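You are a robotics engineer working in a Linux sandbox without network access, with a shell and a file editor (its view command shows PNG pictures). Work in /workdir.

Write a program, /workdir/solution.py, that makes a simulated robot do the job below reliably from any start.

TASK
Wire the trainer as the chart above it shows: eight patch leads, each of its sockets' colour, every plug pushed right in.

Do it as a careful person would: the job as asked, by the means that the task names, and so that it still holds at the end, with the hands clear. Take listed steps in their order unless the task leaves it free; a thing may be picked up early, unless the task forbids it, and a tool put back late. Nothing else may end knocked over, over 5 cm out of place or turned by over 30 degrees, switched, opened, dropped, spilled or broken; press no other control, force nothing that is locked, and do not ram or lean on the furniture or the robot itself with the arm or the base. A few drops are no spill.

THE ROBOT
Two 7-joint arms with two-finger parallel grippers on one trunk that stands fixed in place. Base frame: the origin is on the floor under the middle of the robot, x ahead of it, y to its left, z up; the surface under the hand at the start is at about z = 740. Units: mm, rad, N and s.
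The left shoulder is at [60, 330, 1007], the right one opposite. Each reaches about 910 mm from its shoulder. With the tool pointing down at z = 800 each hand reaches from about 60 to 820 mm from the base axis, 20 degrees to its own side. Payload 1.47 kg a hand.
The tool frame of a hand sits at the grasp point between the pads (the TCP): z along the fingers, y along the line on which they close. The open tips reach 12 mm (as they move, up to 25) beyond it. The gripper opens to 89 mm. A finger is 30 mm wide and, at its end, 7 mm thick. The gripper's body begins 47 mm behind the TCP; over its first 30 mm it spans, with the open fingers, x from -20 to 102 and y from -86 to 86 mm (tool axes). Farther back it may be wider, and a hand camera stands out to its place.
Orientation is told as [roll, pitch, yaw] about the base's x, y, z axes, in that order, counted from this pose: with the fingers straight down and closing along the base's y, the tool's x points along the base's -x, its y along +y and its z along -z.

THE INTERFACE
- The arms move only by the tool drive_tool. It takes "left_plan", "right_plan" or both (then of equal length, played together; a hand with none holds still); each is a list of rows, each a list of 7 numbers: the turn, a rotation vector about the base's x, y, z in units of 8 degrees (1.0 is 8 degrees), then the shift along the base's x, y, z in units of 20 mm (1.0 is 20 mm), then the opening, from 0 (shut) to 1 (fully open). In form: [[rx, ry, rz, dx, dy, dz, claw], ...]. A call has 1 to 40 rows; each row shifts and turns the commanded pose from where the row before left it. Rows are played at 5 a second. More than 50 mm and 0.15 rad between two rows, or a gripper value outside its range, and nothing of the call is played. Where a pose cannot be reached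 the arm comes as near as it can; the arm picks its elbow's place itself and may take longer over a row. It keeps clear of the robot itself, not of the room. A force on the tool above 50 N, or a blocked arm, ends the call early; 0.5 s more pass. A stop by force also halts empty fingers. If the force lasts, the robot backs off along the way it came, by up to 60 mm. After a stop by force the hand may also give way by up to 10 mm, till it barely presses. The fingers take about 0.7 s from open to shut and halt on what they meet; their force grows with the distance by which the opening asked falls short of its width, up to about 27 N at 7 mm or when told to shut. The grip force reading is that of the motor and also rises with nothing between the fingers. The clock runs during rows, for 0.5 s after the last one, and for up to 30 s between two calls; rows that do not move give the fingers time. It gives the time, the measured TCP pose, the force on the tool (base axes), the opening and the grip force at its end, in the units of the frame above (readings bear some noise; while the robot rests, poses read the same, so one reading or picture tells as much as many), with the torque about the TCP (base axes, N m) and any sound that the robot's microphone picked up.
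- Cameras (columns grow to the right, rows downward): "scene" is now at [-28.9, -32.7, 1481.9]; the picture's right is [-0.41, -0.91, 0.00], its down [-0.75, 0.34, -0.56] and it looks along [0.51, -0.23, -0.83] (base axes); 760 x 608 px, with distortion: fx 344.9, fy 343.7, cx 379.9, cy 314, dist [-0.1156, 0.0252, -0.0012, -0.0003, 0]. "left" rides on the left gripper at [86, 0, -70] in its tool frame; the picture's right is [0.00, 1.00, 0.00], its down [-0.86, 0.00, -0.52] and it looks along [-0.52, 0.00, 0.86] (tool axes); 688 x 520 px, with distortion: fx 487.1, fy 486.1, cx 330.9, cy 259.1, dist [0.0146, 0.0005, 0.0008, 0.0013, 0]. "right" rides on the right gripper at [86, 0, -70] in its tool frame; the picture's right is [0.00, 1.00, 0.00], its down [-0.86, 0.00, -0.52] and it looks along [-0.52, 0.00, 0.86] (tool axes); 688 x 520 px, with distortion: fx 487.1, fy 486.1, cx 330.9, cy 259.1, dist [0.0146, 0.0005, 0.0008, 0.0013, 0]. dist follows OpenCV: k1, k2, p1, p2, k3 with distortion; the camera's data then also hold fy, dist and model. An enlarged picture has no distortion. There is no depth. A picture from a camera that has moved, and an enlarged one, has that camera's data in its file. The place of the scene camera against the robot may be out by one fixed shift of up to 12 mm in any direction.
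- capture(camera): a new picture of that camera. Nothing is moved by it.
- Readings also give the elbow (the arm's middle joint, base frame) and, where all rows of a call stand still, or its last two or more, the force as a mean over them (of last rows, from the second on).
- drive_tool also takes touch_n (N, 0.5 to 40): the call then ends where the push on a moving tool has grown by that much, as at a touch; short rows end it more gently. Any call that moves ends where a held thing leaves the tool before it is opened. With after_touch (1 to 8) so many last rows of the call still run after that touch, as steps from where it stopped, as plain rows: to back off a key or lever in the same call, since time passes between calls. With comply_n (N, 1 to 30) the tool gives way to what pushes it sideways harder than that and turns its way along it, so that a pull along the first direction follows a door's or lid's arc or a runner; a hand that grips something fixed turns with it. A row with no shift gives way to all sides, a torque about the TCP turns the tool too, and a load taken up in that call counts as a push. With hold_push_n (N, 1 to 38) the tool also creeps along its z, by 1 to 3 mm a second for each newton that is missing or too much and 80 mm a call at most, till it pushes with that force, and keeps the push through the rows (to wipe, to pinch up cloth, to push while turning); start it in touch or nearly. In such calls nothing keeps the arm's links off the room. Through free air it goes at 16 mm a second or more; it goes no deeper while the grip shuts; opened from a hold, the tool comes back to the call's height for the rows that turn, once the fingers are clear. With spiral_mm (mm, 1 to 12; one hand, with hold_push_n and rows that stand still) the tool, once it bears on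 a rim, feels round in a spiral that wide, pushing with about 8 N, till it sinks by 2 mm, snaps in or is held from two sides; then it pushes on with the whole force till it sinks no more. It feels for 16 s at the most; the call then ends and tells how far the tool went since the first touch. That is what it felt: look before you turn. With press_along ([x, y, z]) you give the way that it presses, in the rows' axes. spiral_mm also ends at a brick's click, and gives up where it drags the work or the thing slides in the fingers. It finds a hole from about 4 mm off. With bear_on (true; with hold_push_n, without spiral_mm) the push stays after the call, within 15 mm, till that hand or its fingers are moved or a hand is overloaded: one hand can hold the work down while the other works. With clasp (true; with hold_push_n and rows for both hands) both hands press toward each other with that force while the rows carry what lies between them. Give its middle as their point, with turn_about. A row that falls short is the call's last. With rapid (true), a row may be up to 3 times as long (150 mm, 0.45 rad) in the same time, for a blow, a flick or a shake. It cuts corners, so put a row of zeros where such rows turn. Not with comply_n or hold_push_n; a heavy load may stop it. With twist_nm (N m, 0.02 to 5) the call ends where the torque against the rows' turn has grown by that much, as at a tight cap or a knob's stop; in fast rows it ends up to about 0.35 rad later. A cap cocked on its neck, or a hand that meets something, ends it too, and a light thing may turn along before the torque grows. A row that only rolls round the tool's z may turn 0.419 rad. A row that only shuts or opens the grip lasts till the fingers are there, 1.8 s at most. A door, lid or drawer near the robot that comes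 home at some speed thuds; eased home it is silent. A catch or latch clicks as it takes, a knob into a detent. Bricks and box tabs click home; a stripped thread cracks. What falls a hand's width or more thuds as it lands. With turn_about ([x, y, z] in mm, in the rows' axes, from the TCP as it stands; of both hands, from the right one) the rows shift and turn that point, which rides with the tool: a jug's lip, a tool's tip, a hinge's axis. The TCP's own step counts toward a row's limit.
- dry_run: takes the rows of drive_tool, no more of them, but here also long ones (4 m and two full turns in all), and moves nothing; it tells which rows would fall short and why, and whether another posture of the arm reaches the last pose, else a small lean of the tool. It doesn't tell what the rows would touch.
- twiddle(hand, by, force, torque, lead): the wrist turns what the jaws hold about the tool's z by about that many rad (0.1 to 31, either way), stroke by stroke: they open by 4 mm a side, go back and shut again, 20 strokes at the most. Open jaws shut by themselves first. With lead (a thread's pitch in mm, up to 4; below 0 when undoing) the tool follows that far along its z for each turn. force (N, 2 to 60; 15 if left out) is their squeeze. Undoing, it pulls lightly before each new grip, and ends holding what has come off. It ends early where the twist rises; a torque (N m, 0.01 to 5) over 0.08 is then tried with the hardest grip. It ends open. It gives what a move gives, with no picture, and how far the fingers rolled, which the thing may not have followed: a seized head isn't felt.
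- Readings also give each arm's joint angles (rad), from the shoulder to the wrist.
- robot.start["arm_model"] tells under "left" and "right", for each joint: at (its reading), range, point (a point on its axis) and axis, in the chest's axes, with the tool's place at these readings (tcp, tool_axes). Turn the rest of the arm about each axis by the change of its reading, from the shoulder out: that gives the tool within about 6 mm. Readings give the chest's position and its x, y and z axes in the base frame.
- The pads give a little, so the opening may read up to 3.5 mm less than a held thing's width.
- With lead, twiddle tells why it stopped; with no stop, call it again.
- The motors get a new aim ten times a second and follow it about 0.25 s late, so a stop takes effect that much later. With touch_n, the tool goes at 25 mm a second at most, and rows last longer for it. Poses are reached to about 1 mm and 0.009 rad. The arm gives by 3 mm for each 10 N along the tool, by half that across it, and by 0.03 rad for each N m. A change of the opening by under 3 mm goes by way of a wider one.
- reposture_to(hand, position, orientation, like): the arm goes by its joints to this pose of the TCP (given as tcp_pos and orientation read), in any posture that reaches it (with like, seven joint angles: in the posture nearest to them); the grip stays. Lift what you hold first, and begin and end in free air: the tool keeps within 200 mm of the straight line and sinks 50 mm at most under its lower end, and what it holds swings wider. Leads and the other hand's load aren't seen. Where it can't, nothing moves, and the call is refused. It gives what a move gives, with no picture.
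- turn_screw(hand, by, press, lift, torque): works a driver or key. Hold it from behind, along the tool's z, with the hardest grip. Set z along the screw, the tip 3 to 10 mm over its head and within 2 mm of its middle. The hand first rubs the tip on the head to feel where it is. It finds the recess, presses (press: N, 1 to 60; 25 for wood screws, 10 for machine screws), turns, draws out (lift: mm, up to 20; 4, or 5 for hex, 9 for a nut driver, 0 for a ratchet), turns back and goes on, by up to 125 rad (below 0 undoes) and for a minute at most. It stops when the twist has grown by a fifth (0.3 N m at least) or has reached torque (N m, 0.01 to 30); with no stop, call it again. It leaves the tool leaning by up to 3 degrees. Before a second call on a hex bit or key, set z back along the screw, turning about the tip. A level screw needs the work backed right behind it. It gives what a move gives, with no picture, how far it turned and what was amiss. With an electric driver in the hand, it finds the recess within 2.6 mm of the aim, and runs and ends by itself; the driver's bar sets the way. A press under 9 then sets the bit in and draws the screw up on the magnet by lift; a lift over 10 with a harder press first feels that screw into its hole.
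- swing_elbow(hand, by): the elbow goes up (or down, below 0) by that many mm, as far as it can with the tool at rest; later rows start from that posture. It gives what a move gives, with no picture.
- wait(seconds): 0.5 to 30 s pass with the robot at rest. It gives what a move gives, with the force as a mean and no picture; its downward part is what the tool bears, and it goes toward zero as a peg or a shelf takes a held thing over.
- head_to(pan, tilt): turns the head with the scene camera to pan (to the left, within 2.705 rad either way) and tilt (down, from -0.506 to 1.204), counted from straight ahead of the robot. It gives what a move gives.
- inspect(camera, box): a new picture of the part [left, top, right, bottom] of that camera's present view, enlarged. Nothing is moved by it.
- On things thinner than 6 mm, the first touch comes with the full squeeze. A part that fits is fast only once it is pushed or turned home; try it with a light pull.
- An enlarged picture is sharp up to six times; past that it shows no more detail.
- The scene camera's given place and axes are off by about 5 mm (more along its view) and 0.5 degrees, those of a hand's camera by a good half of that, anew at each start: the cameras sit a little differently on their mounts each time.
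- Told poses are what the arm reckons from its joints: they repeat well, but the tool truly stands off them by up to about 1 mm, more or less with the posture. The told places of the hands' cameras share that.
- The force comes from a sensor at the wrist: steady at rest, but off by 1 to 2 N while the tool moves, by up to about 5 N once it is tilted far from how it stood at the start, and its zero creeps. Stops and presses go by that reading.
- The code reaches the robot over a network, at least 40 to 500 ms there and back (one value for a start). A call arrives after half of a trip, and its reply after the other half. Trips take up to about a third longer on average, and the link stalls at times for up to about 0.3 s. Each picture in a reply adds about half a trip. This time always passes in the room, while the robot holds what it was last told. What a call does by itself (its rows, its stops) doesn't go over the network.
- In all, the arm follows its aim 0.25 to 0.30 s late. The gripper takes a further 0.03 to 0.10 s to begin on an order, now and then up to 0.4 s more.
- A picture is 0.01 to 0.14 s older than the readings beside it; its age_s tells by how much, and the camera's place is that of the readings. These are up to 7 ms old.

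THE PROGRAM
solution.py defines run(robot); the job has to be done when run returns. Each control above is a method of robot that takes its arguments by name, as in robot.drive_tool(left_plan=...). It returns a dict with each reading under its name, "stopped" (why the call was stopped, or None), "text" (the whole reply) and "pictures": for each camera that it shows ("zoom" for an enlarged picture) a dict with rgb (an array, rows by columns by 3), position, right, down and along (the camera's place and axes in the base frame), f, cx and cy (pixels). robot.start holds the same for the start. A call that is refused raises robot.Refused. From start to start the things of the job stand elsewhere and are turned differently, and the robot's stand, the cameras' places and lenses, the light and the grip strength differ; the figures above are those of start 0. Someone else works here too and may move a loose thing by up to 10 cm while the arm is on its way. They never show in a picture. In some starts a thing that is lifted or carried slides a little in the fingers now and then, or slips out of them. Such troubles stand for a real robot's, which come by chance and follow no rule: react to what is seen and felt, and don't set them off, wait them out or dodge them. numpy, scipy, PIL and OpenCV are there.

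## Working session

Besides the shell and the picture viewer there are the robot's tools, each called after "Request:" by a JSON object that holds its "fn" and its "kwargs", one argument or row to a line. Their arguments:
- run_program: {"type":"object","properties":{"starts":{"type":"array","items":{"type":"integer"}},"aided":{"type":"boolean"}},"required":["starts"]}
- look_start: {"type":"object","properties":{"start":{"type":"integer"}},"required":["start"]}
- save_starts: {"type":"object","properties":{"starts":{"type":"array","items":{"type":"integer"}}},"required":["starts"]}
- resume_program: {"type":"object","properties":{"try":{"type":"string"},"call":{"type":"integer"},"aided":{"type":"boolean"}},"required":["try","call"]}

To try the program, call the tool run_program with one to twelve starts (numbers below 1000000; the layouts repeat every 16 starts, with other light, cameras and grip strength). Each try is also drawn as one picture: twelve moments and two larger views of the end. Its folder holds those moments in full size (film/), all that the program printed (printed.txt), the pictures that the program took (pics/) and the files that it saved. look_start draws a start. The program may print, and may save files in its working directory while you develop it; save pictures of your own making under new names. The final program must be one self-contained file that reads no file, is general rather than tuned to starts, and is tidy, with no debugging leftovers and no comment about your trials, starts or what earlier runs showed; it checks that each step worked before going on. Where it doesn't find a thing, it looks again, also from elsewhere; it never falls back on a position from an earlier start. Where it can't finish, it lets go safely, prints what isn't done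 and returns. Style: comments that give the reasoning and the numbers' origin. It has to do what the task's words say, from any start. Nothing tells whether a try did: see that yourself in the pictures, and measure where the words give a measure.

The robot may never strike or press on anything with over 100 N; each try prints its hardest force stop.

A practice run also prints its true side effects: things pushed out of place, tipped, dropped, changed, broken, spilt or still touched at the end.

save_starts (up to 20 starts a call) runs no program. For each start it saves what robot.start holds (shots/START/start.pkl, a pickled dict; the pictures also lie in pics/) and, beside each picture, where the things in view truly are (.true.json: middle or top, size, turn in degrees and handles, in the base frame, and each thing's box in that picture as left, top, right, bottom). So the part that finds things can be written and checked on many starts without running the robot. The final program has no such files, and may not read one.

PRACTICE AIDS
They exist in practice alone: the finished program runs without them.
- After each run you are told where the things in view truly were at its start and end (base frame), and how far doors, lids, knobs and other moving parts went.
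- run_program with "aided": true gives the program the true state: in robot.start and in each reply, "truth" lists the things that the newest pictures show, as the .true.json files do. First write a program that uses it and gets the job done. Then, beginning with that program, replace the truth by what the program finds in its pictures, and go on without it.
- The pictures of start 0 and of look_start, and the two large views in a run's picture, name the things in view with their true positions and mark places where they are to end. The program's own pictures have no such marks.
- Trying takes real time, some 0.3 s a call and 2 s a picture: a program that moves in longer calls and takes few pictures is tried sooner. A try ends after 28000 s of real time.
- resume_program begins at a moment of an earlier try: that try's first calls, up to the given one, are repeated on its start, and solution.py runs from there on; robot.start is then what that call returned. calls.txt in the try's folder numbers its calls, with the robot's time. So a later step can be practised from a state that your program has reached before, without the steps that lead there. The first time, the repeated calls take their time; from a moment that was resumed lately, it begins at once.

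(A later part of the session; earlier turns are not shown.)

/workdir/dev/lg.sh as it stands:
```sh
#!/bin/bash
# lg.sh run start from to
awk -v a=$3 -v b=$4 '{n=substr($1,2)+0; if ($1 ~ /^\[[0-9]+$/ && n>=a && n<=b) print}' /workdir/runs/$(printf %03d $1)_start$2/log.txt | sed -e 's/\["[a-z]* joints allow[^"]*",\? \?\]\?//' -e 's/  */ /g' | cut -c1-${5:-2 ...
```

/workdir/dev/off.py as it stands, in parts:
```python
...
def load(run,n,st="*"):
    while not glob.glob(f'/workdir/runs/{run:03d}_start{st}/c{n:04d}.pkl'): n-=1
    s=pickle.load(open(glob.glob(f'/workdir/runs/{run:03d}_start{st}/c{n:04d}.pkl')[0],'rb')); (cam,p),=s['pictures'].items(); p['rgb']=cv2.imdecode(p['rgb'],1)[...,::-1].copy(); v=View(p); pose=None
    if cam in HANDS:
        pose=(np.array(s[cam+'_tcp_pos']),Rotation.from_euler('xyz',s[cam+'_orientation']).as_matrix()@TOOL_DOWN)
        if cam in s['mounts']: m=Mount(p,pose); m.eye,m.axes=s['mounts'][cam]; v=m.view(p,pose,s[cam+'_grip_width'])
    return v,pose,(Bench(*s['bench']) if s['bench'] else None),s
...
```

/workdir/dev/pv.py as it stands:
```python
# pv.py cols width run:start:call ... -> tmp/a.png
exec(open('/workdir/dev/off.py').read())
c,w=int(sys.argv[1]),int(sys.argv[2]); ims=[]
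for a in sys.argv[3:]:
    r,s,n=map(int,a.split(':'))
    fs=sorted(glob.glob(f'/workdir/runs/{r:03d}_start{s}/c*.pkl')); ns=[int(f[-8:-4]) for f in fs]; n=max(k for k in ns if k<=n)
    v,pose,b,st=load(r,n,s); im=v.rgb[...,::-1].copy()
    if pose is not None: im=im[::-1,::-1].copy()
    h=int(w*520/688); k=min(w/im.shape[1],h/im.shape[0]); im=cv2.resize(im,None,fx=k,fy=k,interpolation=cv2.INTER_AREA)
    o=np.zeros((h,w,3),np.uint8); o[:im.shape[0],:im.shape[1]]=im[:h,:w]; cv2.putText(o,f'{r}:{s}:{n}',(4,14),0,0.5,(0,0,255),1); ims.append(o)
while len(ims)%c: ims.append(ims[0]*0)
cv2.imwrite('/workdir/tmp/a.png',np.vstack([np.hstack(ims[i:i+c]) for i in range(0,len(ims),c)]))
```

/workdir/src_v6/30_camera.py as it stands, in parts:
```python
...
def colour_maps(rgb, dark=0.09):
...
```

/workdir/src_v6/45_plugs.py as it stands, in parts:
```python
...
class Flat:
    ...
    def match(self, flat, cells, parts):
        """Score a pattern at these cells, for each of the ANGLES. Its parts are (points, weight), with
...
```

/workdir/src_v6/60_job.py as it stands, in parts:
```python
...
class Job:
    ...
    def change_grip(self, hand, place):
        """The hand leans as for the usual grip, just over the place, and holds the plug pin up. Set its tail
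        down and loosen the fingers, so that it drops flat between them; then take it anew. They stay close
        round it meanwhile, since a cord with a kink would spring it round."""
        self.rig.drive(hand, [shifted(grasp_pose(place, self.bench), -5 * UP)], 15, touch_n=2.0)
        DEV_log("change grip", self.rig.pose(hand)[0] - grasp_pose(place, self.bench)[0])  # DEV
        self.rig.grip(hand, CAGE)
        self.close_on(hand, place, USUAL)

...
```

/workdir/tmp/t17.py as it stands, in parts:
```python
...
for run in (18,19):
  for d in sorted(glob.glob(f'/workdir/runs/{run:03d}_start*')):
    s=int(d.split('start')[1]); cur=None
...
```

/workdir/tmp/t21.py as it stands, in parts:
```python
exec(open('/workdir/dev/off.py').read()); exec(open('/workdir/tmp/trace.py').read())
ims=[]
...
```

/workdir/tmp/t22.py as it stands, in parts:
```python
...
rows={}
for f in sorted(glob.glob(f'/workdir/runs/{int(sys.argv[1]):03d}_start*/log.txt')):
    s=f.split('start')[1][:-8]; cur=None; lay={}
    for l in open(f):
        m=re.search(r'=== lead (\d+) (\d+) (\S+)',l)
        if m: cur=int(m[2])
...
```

View /workdir/tmp/a.png

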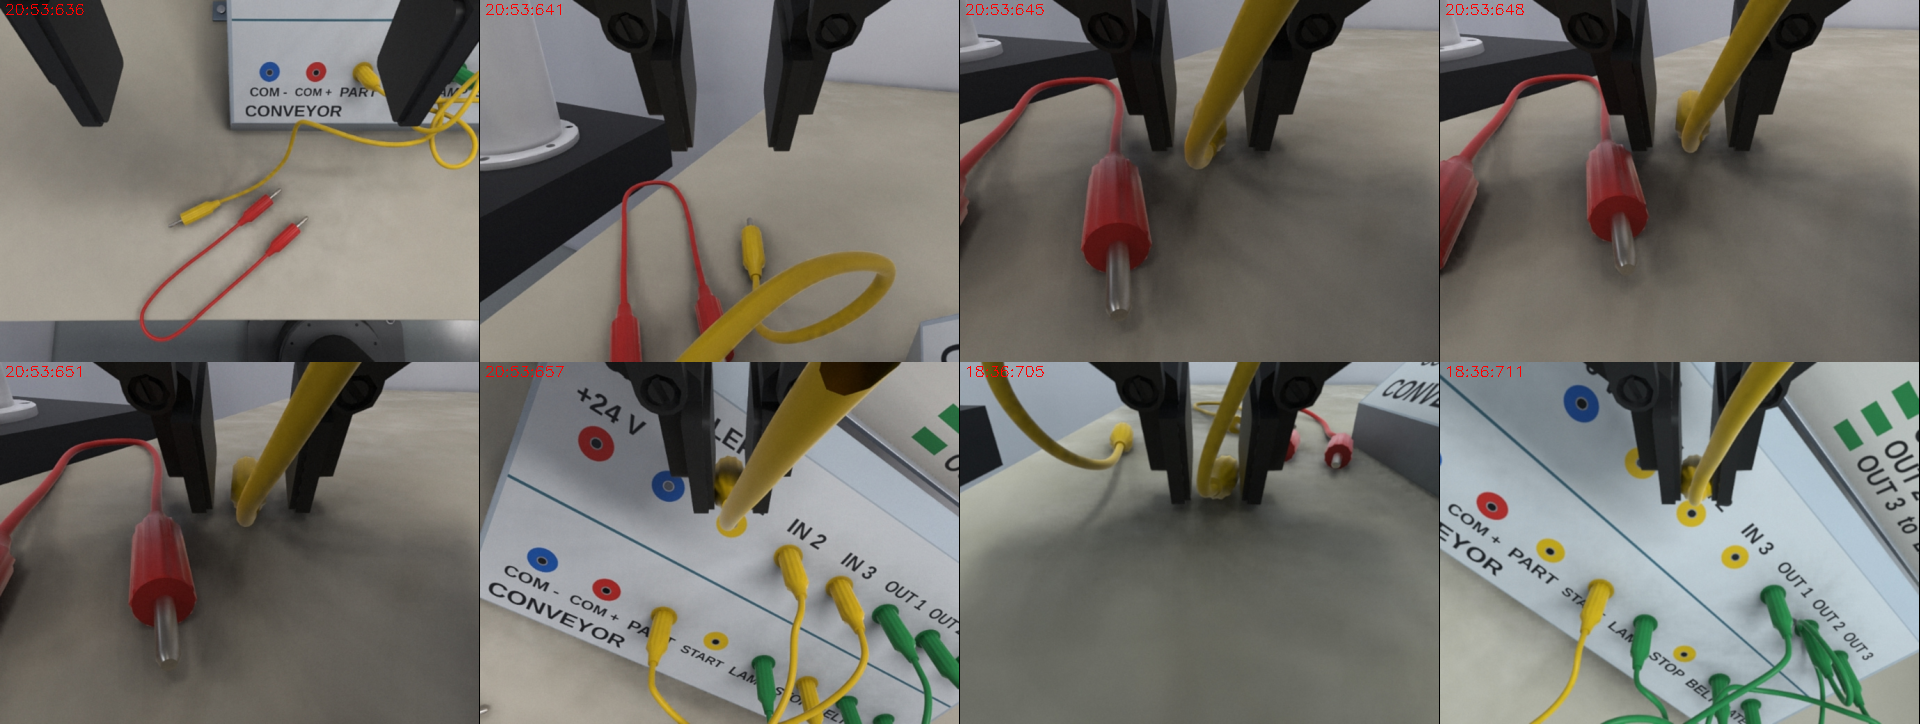

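```bash
cd /workdir && cat > tmp/t23.py <<'EOF'
exec(open('/workdir/dev/off.py').read())
import re
for run in (18,20):
  for d in sorted(glob.glob(f'/workdir/runs/{run:03d}_start*')):
    st=d.split('start')[1]; col=None; lead=None; L=open(d+'/log.txt').read().splitlines(); N=0
    for i,l in enumerate(L):
        m=re.match(r'\[(\d+) .*?\] (.*)',l)
        if not m: continue
        n,t=int(m.group(1)),m.group(2)
        if t.startswith('=== lead'): lead=t[9:]
        if t.startswith('take '): col=t.split()[2]; sl=re.search(r'slant=([\d.]+)',t).group(1)
        if t.startswith('change grip'): sl='60c'
        if t.startswith(('at hand','gripped')):
            v,pose,b,s=load(run,n,st); c=colour_maps(v.rgb,0.02)[col]>0.5; N+=1
            w=c[-6:].mean(0)>0.5
            lab,k=ndimage.label(c); 
            if w.sum()>12:
                xs=np.flatnonzero(w)
                nxt=[x for x in L[i+1:i+40] if 'SETBACK' in x or 'pop' in x or 'closed' in x or 'follow' in x][:2]
                print(run,st,n,lead,sl,t[:8],'w',w.sum(),'x',xs.min(),xs.max(),[re.sub(r'.*?\] ','',x,1)[:28] for x in nxt])
EOF
python tmp/t23.py
```

```text
18 32 136 5 14 14 60.0 at hand  w 15 x 26 40 []
18 32 142 5 14 14 60.0 gripped  w 30 x 579 608 []
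18 33 143 5 14 14 60.0 gripped  w 38 x 0 654 []
18 33 339 3 13 13 90 at hand  w 47 x 55 101 ["SETBACK the fingers didn't c"]
18 35 36 7 12 None 60.0 gripped  w 14 x 113 126 []
18 35 322 7 12 12 60c at hand  w 15 x 39 53 ['follow -14.0 -0.1 -6', 'SETBACK the fingers came dow']
18 35 325 7 12 12 60c at hand  w 16 x 40 55 ['SETBACK the fingers came dow']
18 35 537 2 11 11 60c at hand  w 69 x 20 88 ['SETBACK the left hand was st', 'SETBACK the left arm was sto']
18 36 163 5 14 14 60c gripped  w 41 x 563 603 []
18 36 241 6 15 15 60.0 at hand  w 80 x 589 668 []
18 36 390 3 13 13 60c at hand  w 60 x 576 635 ['SETBACK the yellow plug didn']
18 36 419 3 13 13 60.0 at hand  w 40 x 223 262 ['follow -0.0 4.5 12']
18 36 422 3 13 13 60.0 at hand  w 45 x 273 317 []
18 36 485 3 13 13 60.0 at hand  w 46 x 313 358 ['follow -5.8 3.9 15', "SETBACK the fingers didn't c"]
18 36 488 3 13 13 60.0 at hand  w 61 x 424 484 ["SETBACK the fingers didn't c", 'follow -13.2 -0.2 6']
18 36 506 3 13 13 90 at hand  w 80 x 588 667 ['follow -13.2 -0.2 6', 'follow -16.8 0.9 11']
18 36 522 3 13 13 60c at hand  w 39 x 23 61 ['follow -10.8 1.0 14', "SETBACK the fingers didn't c"]
18 36 525 3 13 13 60c at hand  w 45 x 23 67 ["SETBACK the fingers didn't c"]
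18 36 546 3 13 13 90 at hand  w 75 x 276 350 ['follow -10.3 -0.5 6', 'follow -15.7 1.1 12']
18 36 562 3 13 13 60c at hand  w 35 x 76 110 ["SETBACK the fingers didn't c", 'follow -12.9 -1.5 5']
18 36 579 3 13 13 60.0 at hand  w 40 x 302 341 ['follow -12.9 -1.5 5', "SETBACK the fingers didn't c"]
18 36 582 3 13 13 60.0 at hand  w 39 x 326 364 ["SETBACK the fingers didn't c", 'follow -9.8 0.0 6']
18 36 615 3 13 13 60c at hand  w 37 x 54 90 []
18 36 685 3 13 13 90 at hand  w 171 x 0 616 ['follow -27.8 -0.1 -6', 'follow -6.0 -0.1 -6']
18 36 695 3 13 13 60c at hand  w 81 x 200 641 ['follow -27.8 -0.1 -6', 'follow -6.0 -0.1 -6']
18 36 699 3 13 13 60c at hand  w 63 x 237 630 ['follow -6.0 -0.1 -6', 'follow -5.4 0.9 -6']
18 36 702 3 13 13 60c at hand  w 61 x 242 632 ['follow -5.4 0.9 -6', '    reposture_to left 2.8s 7']
18 36 705 3 13 13 60c at hand  w 60 x 258 654 ['    reposture_to left 2.8s 7']
18 36 711 3 13 13 60c gripped  w 57 x 183 239 []
18 38 136 5 14 14 60.0 at hand  w 15 x 10 24 []
18 38 142 5 14 14 60.0 gripped  w 41 x 575 615 []
18 38 206 6 15 15 60c at hand  w 16 x 12 27 ['follow -20.3 1.0 0']
18 38 210 6 15 15 60c at hand  w 15 x 15 29 []
18 40 73 3 13 None 60.0 gripped  w 14 x 90 103 []
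18 41 141 5 14 14 60.0 gripped  w 54 x 0 646 []
18 44 192 5 14 14 60.0 gripped  w 17 x 630 646 []
18 44 746 4 10 10 90 at hand  w 32 x 365 396 ['follow -10.2 -3.8 1', 'follow -12.5 -3.4 3']
18 46 139 5 14 14 75 at hand  w 32 x 138 169 []
18 46 149 5 14 14 60c at hand  w 67 x 341 407 []
18 46 155 5 14 14 60c gripped  w 44 x 586 629 []
18 46 362 7 12 12 60c at hand  w 14 x 40 53 ['follow -20.4 1.2 -6']
18 46 366 7 12 12 60c at hand  w 13 x 43 55 []
20 48 215 5 14 14 60.0 gripped  w 28 x 573 645 ['closed 19.0 11.9']
20 49 328 5 14 14 60.0 gripped  w 43 x 0 597 []
20 49 722 7 12 12 60c at hand  w 35 x 563 597 ['closed 14.2 12.2', 'SETBACK the green plug sits ']
20 50 487 5 14 14 60c at hand  w 33 x 96 128 ['closed 19.0 12.8']
20 50 554 5 14 14 60c at hand  w 26 x 30 55 ['closed 14.3 12.0', 'SETBACK the left hand fell s']
20 50 711 6 15 15 60c at hand  w 15 x 0 14 ['closed 19.0 12.8']
20 50 837 7 12 12 60c at hand  w 106 x 297 402 ['follow -8.0 -0.1 -6', 'follow -14.1 -0.2 -7']
20 50 840 7 12 12 60c at hand  w 61 x 387 447 ['follow -14.1 -0.2 -7', 'follow -14.9 -0.1 -6']
20 50 843 7 12 12 60c at hand  w 98 x 241 338 ['follow -14.9 -0.1 -6', 'follow -20.0 -0.2 -12']
20 50 846 7 12 12 60c at hand  w 87 x 188 274 ['follow -20.0 -0.2 -12', 'SETBACK the green plug keeps']
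20 50 877 7 12 12 60 at hand  w 65 x 44 108 ['follow -9.9 -1.0 -0', 'closed -2.0 12.0']
20 50 880 7 12 12 60 at hand  w 60 x 105 164 ['closed -2.0 12.0', 'SETBACK the free green plug ']
20 50 907 7 12 12 60c at hand  w 54 x 202 255 ['closed 14.1 12.0', 'SETBACK the green plug sits ']
20 50 965 7 12 12 75 at hand  w 55 x 202 256 ['closed 12.6 12.0', "SETBACK the fingers didn't c"]
20 50 1021 7 12 12 60c at hand  w 39 x 487 525 ['follow -10.3 0.2 6', 'follow -11.6 0.5 6']
20 50 1024 7 12 12 60c at hand  w 37 x 477 513 ['follow -11.6 0.5 6', 'closed 6.9 12.0']
20 50 1027 7 12 12 60c at hand  w 35 x 449 483 ['closed 6.9 12.0']
20 52 200 5 14 14 60.0 at hand  w 13 x 26 38 ['closed 19.0 12.0']
20 52 206 5 14 14 60.0 gripped  w 33 x 567 599 []
20 53 177 3 13 13 60c at hand  w 30 x 77 106 ['closed 19.0 12.0']
20 53 377 5 14 14 60.0 gripped  w 44 x 566 609 ['closed 19.0 12.0']
20 53 606 2 11 11 90 at hand  w 18 x 310 327 ['follow 22.0 3.5 -13', 'follow 14.6 7.0 -0']
20 53 645 2 11 11 60.0 at hand  w 73 x 206 278 ['follow -11.9 1.6 -7', 'follow 5.2 -1.7 -4']
20 53 648 2 11 11 60.0 at hand  w 57 x 188 244 ['follow 5.2 -1.7 -4', 'closed 19.0 12.0']
20 53 651 2 11 11 60.0 at hand  w 70 x 174 243 ['closed 19.0 12.0', '    reposture_to left 3.3s 1']
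20 53 657 2 11 11 60.0 gripped  w 122 x 87 215 []
20 54 245 5 14 14 60.0 gripped  w 43 x 574 616 []
20 55 212 5 14 14 60.0 gripped  w 28 x 570 641 []
20 56 220 5 14 14 60.0 at hand  w 16 x 18 33 ['closed 19.0 12.0']
20 56 226 5 14 14 60.0 gripped  w 17 x 635 651 ['closed 19.0 12.5']
20 57 249 5 14 14 60.0 gripped  w 29 x 584 657 ['closed 19.0 12.1']
20 58 197 5 14 14 60.0 at hand  w 15 x 26 40 ['closed 19.0 12.0']
20 58 278 6 15 15 60.0 at hand  w 15 x 31 45 ['closed 19.0 12.0']
20 58 317 7 12 12 60c at hand  w 15 x 44 58 ['closed 19.0 12.3']
20 59 427 4 10 10 60.0 at hand  w 44 x 580 623 ['closed 19.0 12.0']/workdir/tmp/t23.py:20: DeprecationWarning: 'count' is passed as positional argument
  print(run,st,n,lead,sl,t[:8],'w',w.sum(),'x',xs.min(),xs.max(),[re.sub(r'.*?\] ','',x,1)[:28] for x in nxt])
```

```bash
cd /workdir && python dev/pv.py 5 384 18:36:422 18:36:429 18:46:149 18:46:155 18:36:615 20:50:907 20:50:913 20:50:1027 20:50:1033 18:36:621 20:53:177 20:53:183 20:59:427 20:59:433 18:35:537
```

```text
(no output)
```

View /workdir/tmp/a.png

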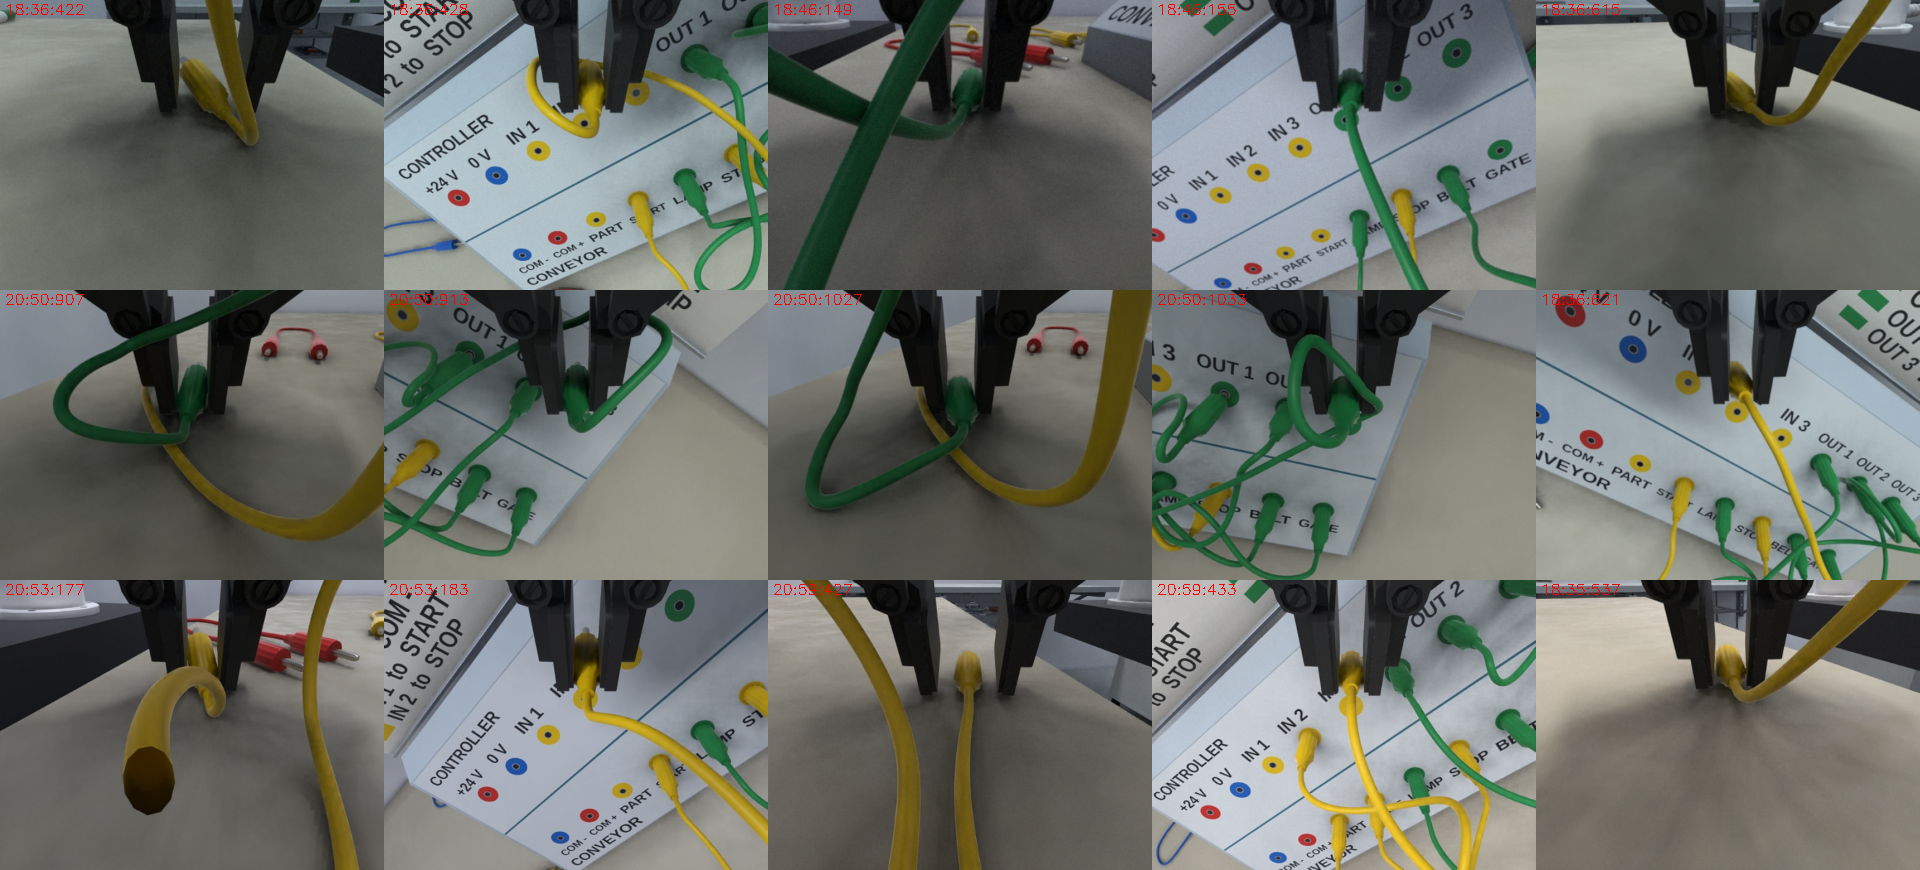

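```bash
cd /workdir && for d in runs/018_* runs/020_*; do echo "$(basename $d) berth $(grep -c '\] berth' $d/log.txt) move $(grep -c 'move plug' $d/log.txt) pull $(grep -c 'pull cord' $d/log.txt) setb $(grep -c SETBACK $d/log.txt) $(tail -1 $d/printed.txt | cut -c1-40)"; done; cat runs/020_*/log.txt | grep SETBACK | sed 's/.*SETBACK //; s/\(red\|green\|yellow\|blue\|left\|right\)/X/g; s/[0-9]\+/N/g' | cut -c1-70 | sort | uniq -c | sort -rn
```

```text
018_start32 berth 7 move 2 pull 2 setb 8 All eight leads are in.
018_start33 berth 7 move 1 pull 1 setb 8 All eight leads are in.
018_start34 berth 5 move 1 pull 0 setb 4 All eight leads are in.
018_start35 berth 7 move 3 pull 4 setb 27 Not done: no plug in upper socket 3, upp
018_start36 berth 9 move 0 pull 1 setb 14 Not done: no plug in lower socket 6 (cou
018_start38 berth 5 move 0 pull 0 setb 3 All eight leads are in.
018_start40 berth 4 move 0 pull 0 setb 2 All eight leads are in.
018_start41 berth 4 move 1 pull 0 setb 2 All eight leads are in.
018_start43 berth 4 move 2 pull 1 setb 6 All eight leads are in.
018_start44 berth 12 move 1 pull 1 setb 16 Not done: no plug in upper socket 5 (cou
018_start46 berth 4 move 1 pull 1 setb 14 Not done: no plug in upper socket 3 (cou
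018_start47 berth 3 move 1 pull 1 setb 4 All eight leads are in.
020_start48 berth 4 move 3 pull 1 setb 4 All eight leads are in.
020_start49 berth 8 move 2 pull 5 setb 33 Not done: no plug in upper socket 8, low
020_start50 berth 11 move 8 pull 6 setb 24 Not done: no plug in upper socket 6 (cou
020_start51 berth 6 move 7 pull 0 setb 11 All eight leads are in.
020_start52 berth 3 move 0 pull 0 setb 0 All eight leads are in.
020_start53 berth 4 move 2 pull 0 setb 17 Not done: no plug in lower socket 4 (cou
020_start54 berth 2 move 1 pull 2 setb 5 All eight leads are in.
020_start55 berth 4 move 1 pull 0 setb 2 All eight leads are in.
020_start56 berth 3 move 0 pull 1 setb 1 All eight leads are in.
020_start57 berth 4 move 1 pull 0 setb 3 All eight leads are in.
020_start58 berth 4 move 2 pull 0 setb 5 All eight leads are in.
020_start59 berth 3 move 0 pull 1 setb 2 All eight leads are in.
     55 the free X plug couldn't be taken as it lay
     12 a lead had to be moved first
     10 the fingers came down on something
      8 the fingers didn't close on the X lead alone
      2 the pin didn't go into socket N
      2 the X plug sits badly in the fingers
      2 the X plug keeps sliding from between the fingers
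      2 the X plug didn't snap into socket N
      2 the X hand was stopped: stopped in row N (X hand): the held thing X th
      2 the X hand was stopped: stopped in row N (X hand): the force on the to
      2 the X hand fell short of its pose
      2 the X hand can't lay its plug flat
      2 the X hand can't be turned with the lead in it
      1 the X plug slipped out of the fingers
      1 the X plug isn't where it was
      1 the X arm was stopped: stopped (X hand): the force on the tool passed 
      1 no way to the X plug
```

```bash
cd /workdir && for s in 48 51 52 54 55 56 57 58 59; do echo "--- $s"; grep -E "=== lead|SETBACK|\] berth|move plug|pull cord" runs/020_start$s/log.txt | sed -e 's/ [0-9]*s [0-9]*r\]/]/' -e 's/  */ /g' -e 's/=== lead/L/' | cut -c1-150 | awk '/\] L /{l=$0; next} {if(l!=""){printf "%s :: ", l; l=""} else printf "      "; print}'; done
```

```text
--- 48
[126] L 3 13 13 :: [132] berth yellow [-169.36 -198.03 6.5 ] [-0.04 -1. 0. ] to [-220.87 -218.57 6.5 ] [-0.26 -0.97 0. ] (90, 0, 19.0, 26.0) 3.560507548292451
[286] L 7 12 12 :: [294] pull cord green [-161. 70. 1.5] to [-210. 76. 6.5] [0. 1. 0.] (90, 0, np.int64(0), 26.0) 0.5560017201459699
      [304] SETBACK the free green plug couldn't be taken as it lay
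[307] L 7 12 12 :: [313] berth green [-234.07 58.25 6.5 ] [-0.7 0.72 0. ] to [-195. -193. 6.5] [-0. -1. 0.] (90, 0, 19.0, 26.0) 5.554668223540204
[429] L 2 11 11 :: [434] berth yellow [-191.84 112.99 6.5 ] [0.06 1. 0. ] to [-195. 208. 6.5] [0. 1. 0.] (90, 0, 19.0, 26.0) 0.2985953207952263
[470] L 0 9 None :: [474] move plug red [-155.38 202.7 6.5 ] to [-160. 285. 6.5] [-0.41 -0.91 0. ] (90, 0, -2, 18.5) 0.0
      [487] SETBACK a lead had to be moved first
[528] L 1 8 None :: [532] move plug blue [115.17 202.42 6.5 ] to [-70. 255. 6.5] [-0.57 -0.82 0. ] (60, 35, 19.0, 39.5) 0.12507047806132998
      [541] SETBACK the fingers didn't close on the blue lead alone
[544] L 1 8 None :: [549] move plug blue [122.72 190.62 6.5 ] to [-70. 315. 6.5] [-0.17 -0.99 0. ] (60, 18, 19.0, 29.299999999999997) 0.0
      [562] SETBACK a lead had to be moved first
[640] L 0 9 9 :: [644] berth red [-199. 258.25 6.5 ] [0.05 1. 0. ] to [-165. 292. 6.5] [0. 1. 0.] (90, 0, 19.0, 26.0) 0.3280443398034804
--- 51
[100] L 3 13 None :: [113] SETBACK the right hand was stopped: stopped in row 3 (right hand): the held thing left the tool; the commanded pose is now the measured one
[147] L 3 13 13 :: [152] berth yellow [-224.36 -183.75 6.5 ] [-0.5 -0.87 0. ] to [-195. -250. 6.5] [ 0. -1. 0.] (90, 0, 19.0, 26.0) 0.8275013147163226
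[232] L 5 14 14 :: [249] berth green [-106.92 -163.48 6.5 ] [ 0.29 -0.96 0. ] to [-150. -307. 6.5] [ 0. -1. 0.] (75, 35, 19.0, 47.0) 0.6648670879966254
[287] L 6 15 None :: [291] move plug green [ 59.54 -224.67 6.5 ] to [ -70. -285. 6.5] [-0.53 0.85 0. ] (75, -18, 19.0, 36.8) 2.12517055190304
      [303] SETBACK a lead had to be moved first
[337] L 6 15 15 :: [350] berth green [-114.97 -277.76 6.5 ] [-0.39 -0.92 0. ] to [-180. -334. 6.5] [ 0. -1. 0.] (90, 0, 19.0, 26.0) 0.6297860788429442
      [369] SETBACK the fingers came down on something
[400] L 7 12 12 :: [404] berth green [-119.65 -231.2 6.5 ] [-0.48 -0.88 0. ] to [-195. -208. 6.5] [ 0. -1. 0.] (90, -35, 19.0, 47.0) 0.535118906090342
[467] L 4 10 10 :: [471] move plug yellow [-184.93 234.36 6.5 ] to [-210. 235. 6.5] [-0. 1. 0.] (60, 0, 19.0, 26.0) 0.0
      [484] SETBACK the free yellow plug couldn't be taken as it lay
[485] L 4 10 10 :: [490] move plug yellow [-218.97 232.81 6.5 ] to [-165. 250. 6.5] [-0. 1. 0.] (90, 0, -2, 18.5) 0.0
      [504] SETBACK the free yellow plug couldn't be taken as it lay
[505] L 4 10 10 :: [510] move plug yellow [-163.01 237.27 6.5 ] to [-165. 250. 6.5] [-0. 1. 0.] (60, 0, 19.0, 26.0) 0.0
      [523] SETBACK the free yellow plug couldn't be taken as it lay
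[524] L 4 10 10 :: [528] berth yellow [-164.96 251.17 6.5 ] [-0.03 1. 0. ] to [-186. 229.37 6.5 ] [-0.5 0.87 0. ] (75, 0, 19.0, 26.0) 0.5296766457698777
      [543] SETBACK the fingers didn't close on the yellow lead alone
[546] L 4 10 10 :: [550] move plug yellow [-181.39 230.33 6.5 ] to [-195. 220. 6.5] [-0. 1. 0.] (120, 0, 19.0, 26.0) 0.0
      [561] SETBACK the free yellow plug couldn't be taken as it lay
[590] L 2 11 11 :: [611] SETBACK the left hand was stopped: stopped in row 6 (left hand): the force on the tool changed by as much as was asked; the commanded pose now l
[612] L 2 11 11 :: [617] berth yellow [-185.24 -78.64 6.5 ] [-0.32 -0.95 0. ] to [-201. -145.37 6.5 ] [-0.5 -0.87 0. ] (90, 0, 19.0, 26.0) 4.121915304119287
[690] L 1 8 None :: [694] move plug blue [ 41.42 277.35 6.5 ] to [-70. 285. 6.5] [-0.13 -0.99 0. ] (90, 0, 19.0, 26.0) 0.0
      [707] SETBACK a lead had to be moved first
[737] L 1 8 8 :: [741] move plug blue [-162.5 317.36 6.5 ] to [-150. 349. 6.5] [-0. 1. 0.] (90, 0, -2, 18.5) 0.0
      [754] SETBACK the free blue plug couldn't be taken as it lay
--- 52
[254] L 6 15 15 :: [267] berth green [-104.33 -289.69 6.5 ] [-0.04 -1. 0. ] to [-150. -349. 6.5] [-0. -1. 0.] (90, 0, 19.0, 26.0) 0.30379042100085796
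[302] L 7 12 12 :: [307] berth green [-181.22 32.37 6.5 ] [0.17 0.99 0. ] to [-225. 136. 6.5] [0. 1. 0.] (90, 0, 19.0, 26.0) 3.4499884145420756
[532] L 0 9 9 :: [536] berth red [-168.42 253.13 6.5 ] [0. 1. 0.] to [-150. 307. 6.5] [0. 1. 0.] (90, 0, 19.0, 26.0) 0.697182834638498
--- 54
[55] L 7 12 None :: [73] SETBACK the right hand can't be turned with the lead in it
      [73] SETBACK the right hand can't lay its plug flat
[420] L 2 11 11 :: [428] pull cord yellow [-175. 124. 1.5] to [-195. 118. 6.5] [-0. 1. 0.] (90, 0, np.int64(0), 26.0) 0.0
      [436] SETBACK the free yellow plug couldn't be taken as it lay
[439] L 2 11 11 :: [443] berth yellow [-208.11 122.63 6.5 ] [-0.41 0.91 0. ] to [-205.87 191.57 6.5 ] [-0.26 0.97 0. ] (90, 0, 19.0, 26.0) 0.24645408540794272
[515] L 1 8 None :: [519] move plug blue [ 32.72 255.03 6.5 ] to [-70. 255. 6.5] [-0.07 -1. 0. ] (90, 0, 19.0, 26.0) 0.1231957502407522
      [531] SETBACK a lead had to be moved first
[562] L 1 8 8 :: [570] pull cord blue [-166. 269. 1.5] to [-225. 219. 6.5] [-0. 1. 0.] (90, 0, np.int64(0), 26.0) 4.9757482201609875
      [579] SETBACK the free blue plug couldn't be taken as it lay
[582] L 1 8 8 :: [586] berth blue [-241.07 198.44 6.5 ] [-0.69 0.72 0. ] to [-150. 334. 6.5] [-0. 1. 0.] (90, 0, 19.0, 26.0) 3.2978719093914846
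--- 55
[124] L 3 13 13 :: [129] berth yellow [-211.76 -261.34 6.5 ] [-0.34 -0.94 0. ] to [-205.87 -248.57 6.5 ] [-0.26 -0.97 0. ] (90, 0, 19.0, 26.0) 0.29038707102678085
[225] L 6 15 None :: [229] move plug green [ 134.24 -262.98 6.5 ] to [ -70. -255. 6.5] [-0.43 0.9 0. ] (75, -35, 19.0, 39.5) 0.3160665583964961
      [242] SETBACK a lead had to be moved first
[306] L 7 12 12 :: [311] berth green [-202.51 -160.46 6.5 ] [-0.25 -0.97 0. ] to [-195. -208. 6.5] [-0. -1. 0.] (90, 0, 19.0, 26.0) 0.2896051286592238
[415] L 2 11 11 :: [420] berth yellow [-225.97 -93.15 6.5 ] [-0.26 -0.96 0. ] to [-195. -166. 6.5] [-0. -1. 0.] (90, 0, 19.0, 26.0) 3.0463207919367497
[532] L 1 8 8 :: [545] SETBACK the blue plug isn't where it was
[546] L 1 8 8 :: [555] berth blue [-177.76 67.03 6.5 ] [-0.16 -0.99 0. ] to [-165. -40. 6.5] [-0. -1. 0.] (90, 0, 19.0, 26.0) 4.307972081599305
--- 56
[120] L 3 13 13 :: [133] berth yellow [-132.53 -189.54 6.5 ] [ 0.03 -1. 0. ] to [-165. -265. 6.5] [-0. -1. 0.] (90, 0, 19.0, 26.0) 0.5201873293368555
[391] L 2 11 11 :: [395] berth yellow [-188.98 -93.37 6.5 ] [-0.23 -0.97 0. ] to [-216. -145.37 6.5 ] [-0.5 -0.87 0. ] (90, 0, 19.0, 26.0) 5.729653030979349
[492] L 1 8 8 :: [500] pull cord blue [-169. 258. 1.5] to [-225. 244. 6.5] [0. 1. 0.] (90, 0, np.int64(0), 26.0) 0.04327674651372511
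      [509] SETBACK the free blue plug couldn't be taken as it lay
[512] L 1 8 8 :: [518] berth blue [-245.92 213.41 6.5 ] [-0.65 0.76 0. ] to [-150. 334. 6.5] [0. 1. 0.] (90, 0, 19.0, 26.0) 1.193316005545305
--- 57
[57] L 7 12 None :: [73] SETBACK the right hand can't be turned with the lead in it
      [73] SETBACK the right hand can't lay its plug flat
[158] L 3 13 13 :: [167] berth yellow [ -93.13 -164.18 6.5 ] [ 0.37 -0.93 0. ] to [-150. -235. 6.5] [ 0. -1. 0.] (90, 0, 19.0, 26.0) 0.34132480748817673
[261] L 6 15 None :: [265] move plug green [ 67.34 -284.98 6.5 ] to [ -70. -285. 6.5] [-0.58 0.82 0. ] (90, 0, 19.0, 26.0) 0.0
      [278] SETBACK a lead had to be moved first
[433] L 2 11 11 :: [438] berth yellow [-166.76 160.01 6.5 ] [-0.18 0.98 0. ] to [-150. 223. 6.5] [-0. 1. 0.] (90, 0, 19.0, 26.0) 0.2348359438940151
[544] L 1 8 8 :: [561] berth blue [-129.45 255.72 6.5 ] [-0.51 0.86 0. ] to [-150. 349. 6.5] [-0. 1. 0.] (90, 18, 19.0, 36.8) 0.19732810237940202
[598] L 0 9 9 :: [606] berth red [-175.77 245.19 6.5 ] [-0.14 0.99 0. ] to [-150. 307. 6.5] [-0. 1. 0.] (90, 0, 19.0, 26.0) 0.18039062698821925
--- 58
[215] L 6 15 None :: [219] move plug green [ 71.85 -267.15 6.5 ] to [ -70. -255. 6.5] [-0.64 0.77 0. ] (90, 0, 19.0, 26.0) 1.3714304267495043
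      [232] SETBACK a lead had to be moved first
[299] L 7 12 12 :: [304] berth green [-204.17 -164.55 6.5 ] [-0.17 -0.99 0. ] to [-195. -208. 6.5] [ 0. -1. 0.] (90, 0, 19.0, 26.0) 0.5515200353218497
[368] L 4 10 10 :: [373] berth yellow [-205.1 -62.67 6.5 ] [-0.15 -0.99 0. ] to [-165. 265. 6.5] [-0. 1. 0.] (90, 0, 19.0, 26.0) 0.16528831604135533
      [394] SETBACK the fingers didn't close on the yellow lead alone
[397] L 4 10 10 :: [414] SETBACK the fingers didn't close on the yellow lead alone
[417] L 4 10 10 :: [421] berth yellow [-160.14 262.65 6.5 ] [0.22 0.97 0. ] to [-225. 220. 6.5] [-0. 1. 0.] (90, 0, 19.0, 26.0) 0.8817215043045523
      [445] SETBACK the fingers didn't close on the yellow lead alone
[448] L 4 10 10 :: [452] berth yellow [-231.58 201.21 6.5 ] [-0.38 0.93 0. ] to [-186. 244.37 6.5 ] [-0.5 0.87 0. ] (90, 0, 19.0, 26.0) 0.3618540870995056
[546] L 1 8 None :: [550] move plug blue [ 31.35 294.32 6.5 ] to [-70. 285. 6.5] [-0.56 -0.83 0. ] (90, 0, 19.0, 26.0) 0.0
      [562] SETBACK a lead had to be moved first
--- 59
[129] L 3 13 13 :: [138] pull cord yellow [-162. -221. 1.5] to [-225. -135. 6.5] [-0. -1. 0.] (90, 0, np.int64(0), 26.0) 0.0
      [146] SETBACK the free yellow plug couldn't be taken as it lay
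[149] L 3 13 13 :: [153] berth yellow [-251.99 -116.79 6.5 ] [-0.52 -0.85 0. ] to [-150. -220. 6.5] [-0. -1. 0.] (90, 0, 19.0, 26.0) 0.6129338862856999
[329] L 7 12 12 :: [334] berth green [-185.19 -164.16 6.5 ] [-0.18 -0.98 0. ] to [-195. -208. 6.5] [-0. -1. 0.] (90, 0, 19.0, 26.0) 0.6126565105076793
[445] L 2 11 11 :: [451] berth yellow [-183.5 161.32 6.5 ] [-0.14 0.99 0. ] to [-195. 208. 6.5] [0. 1. 0.] (90, 0, 19.0, 26.0) 0.24695337644495932
      [474] SETBACK the yellow plug keeps sliding from between the fingers
```

```bash
cd /workdir && python dev/pv.py 3 640 20:48:293 20:54:427 20:54:569 20:56:499 20:59:137 20:51:470; for a in "48 286 294" "54 420 428" "54 562 570" "56 492 500" "59 129 138" "51 467 471"; do set -- $a; dev/lg.sh 20 $1 $2 $3 200 | grep -E "survey|free plug|pull|move" | head -4; echo; done
```

```text
[290 649s 1128r] survey [-140. 81.] r(-159,128) 0.85 c173/207 r(-122,132) 0.88 c204/225 y(-136,186) 0.96 c302/342 y(-127,221) 0.82 c86/0 y(-165,219) 0.81 c83/0 g(-181,131) 0.89 c103/138
[290 649s 1128r] free plug doubts [12] [[12.0]]
[290 649s 1128r] free plug 12 [-181.12 131.81 6.5 ] [-0.37 0.93 0. ] expected [-180.76 131.72 6.5 ] [-0.37 0.93 0. ]
[294 655s 1137r] survey [-105. 55.] r(-159,128) 0.89 c173/204 r(-121,132) 0.95 c203/226 y(-136,186) 0.96 c302/357 y(-165,220) 0.88 c81/0 y(-127,222) 0.91 c87/0 g(-180,131) 0.93 c105/137

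[424 810s 1498r] survey [-139. 123.] r(-130,148) 0.88 c0/0 r(-163,166) 0.88 c0/12 y(-179,173) 0.89 c21/135
[424 810s 1498r] free plug doubts [11] [[12.0]]
[424 810s 1498r] free plug 11 [-179.02 173.47 6.5 ] [-0.08 1. 0. ] expected [-179.21 174.03 6.5 ] [-0.07 1. 0. ]
[428 816s 1506r] survey [-104. 97.] r(-130,148) 0.94 c0/0 r(-163,166) 0.91 c0/12 y(-179,173) 0.94 c21/138

[566 1093s 1984r] survey [-127. 281.] r(-191,320) 0.90 c168/243 b(-169,316) 0.89 c147/221
[566 1093s 1984r] free plug doubts [8] [[114.0]]
[566 1093s 1984r] free plug 8 [-169.41 316.26 6.5 ] [-0.04 1. 0. ] expected [-160.87 347.57 6.5 ] [-0.26 0.97 0. ]
[570 1099s 1991r] survey [-100. 232.] r(-191,320) 0.94 c169/245 b(-169,316) 0.94 c153/225

[496 997s 1833r] survey [-127. 281.] r(-198,312) 0.89 c187/269 b(-176,315) 0.86 c186/275
[496 997s 1833r] free plug doubts [8] [[120.0]]
[496 997s 1833r] free plug 8 [-176.37 315.03 6.5 ] [-0.1 1. 0. ] expected [-160.87 347.57 6.5 ] [-0.26 0.97 0. ]
[500 1002s 1840r] survey [-103. 231.] r(-198,311) 0.95 c188/269 b(-176,314) 0.95 c192/283

[134 271s 438r] survey [-120. -178.] y(-155,-267) 0.94 c59/128 g(31,-231) 0.91 c0/0 g(64,-250) 0.89 c0/0 g(-188,-237) 0.86 c158/195 g(-220,-255) 0.80 c0/0 g(-192,-181) 0.89 c0/0
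[134 271s 438r] free plug doubts [11, 13] [[300.0], [109.0]]
[134 271s 438r] free plug 13 [-155.39 -267.79 6.5 ] [ 0.14 -0.99 0. ] expected [-150. -235. 6.5] [-0. -1. 0.]
[138 276s 445r] survey [ -93. -165.] y(-156,-267) 0.96 c62/134 g(63,-251) 0.94 c0/0 g(31,-232) 0.95 c0/0 g(-220,-255) 0.88 c0/0 g(-188,-237) 0.94 c158/193 g(-193,-181) 0.94 c0/0

[471 869s 1647r] survey [-150. 198.] r(-148,126) 0.94 c0/0 r(-188,132) 0.80 c102/0 y(-184,234) 0.93 c73/0 b(41,278) 0.78 c0/0
[471 869s 1647r] free plug doubts [11, 10] [[300.0], [110.0]]
[471 869s 1647r] free plug 10 [-184.93 234.36 6.5 ] [-0.12 0.99 0. ] expected [-195. 265. 6.5] [-0. 1. 0.]
[471 869s 1648r] move plug yellow [-184.93 234.36 6.5 ] to [-210. 235. 6.5] [-0. 1. 0.] (60, 0, 19.0, 26.0) 0.0
```

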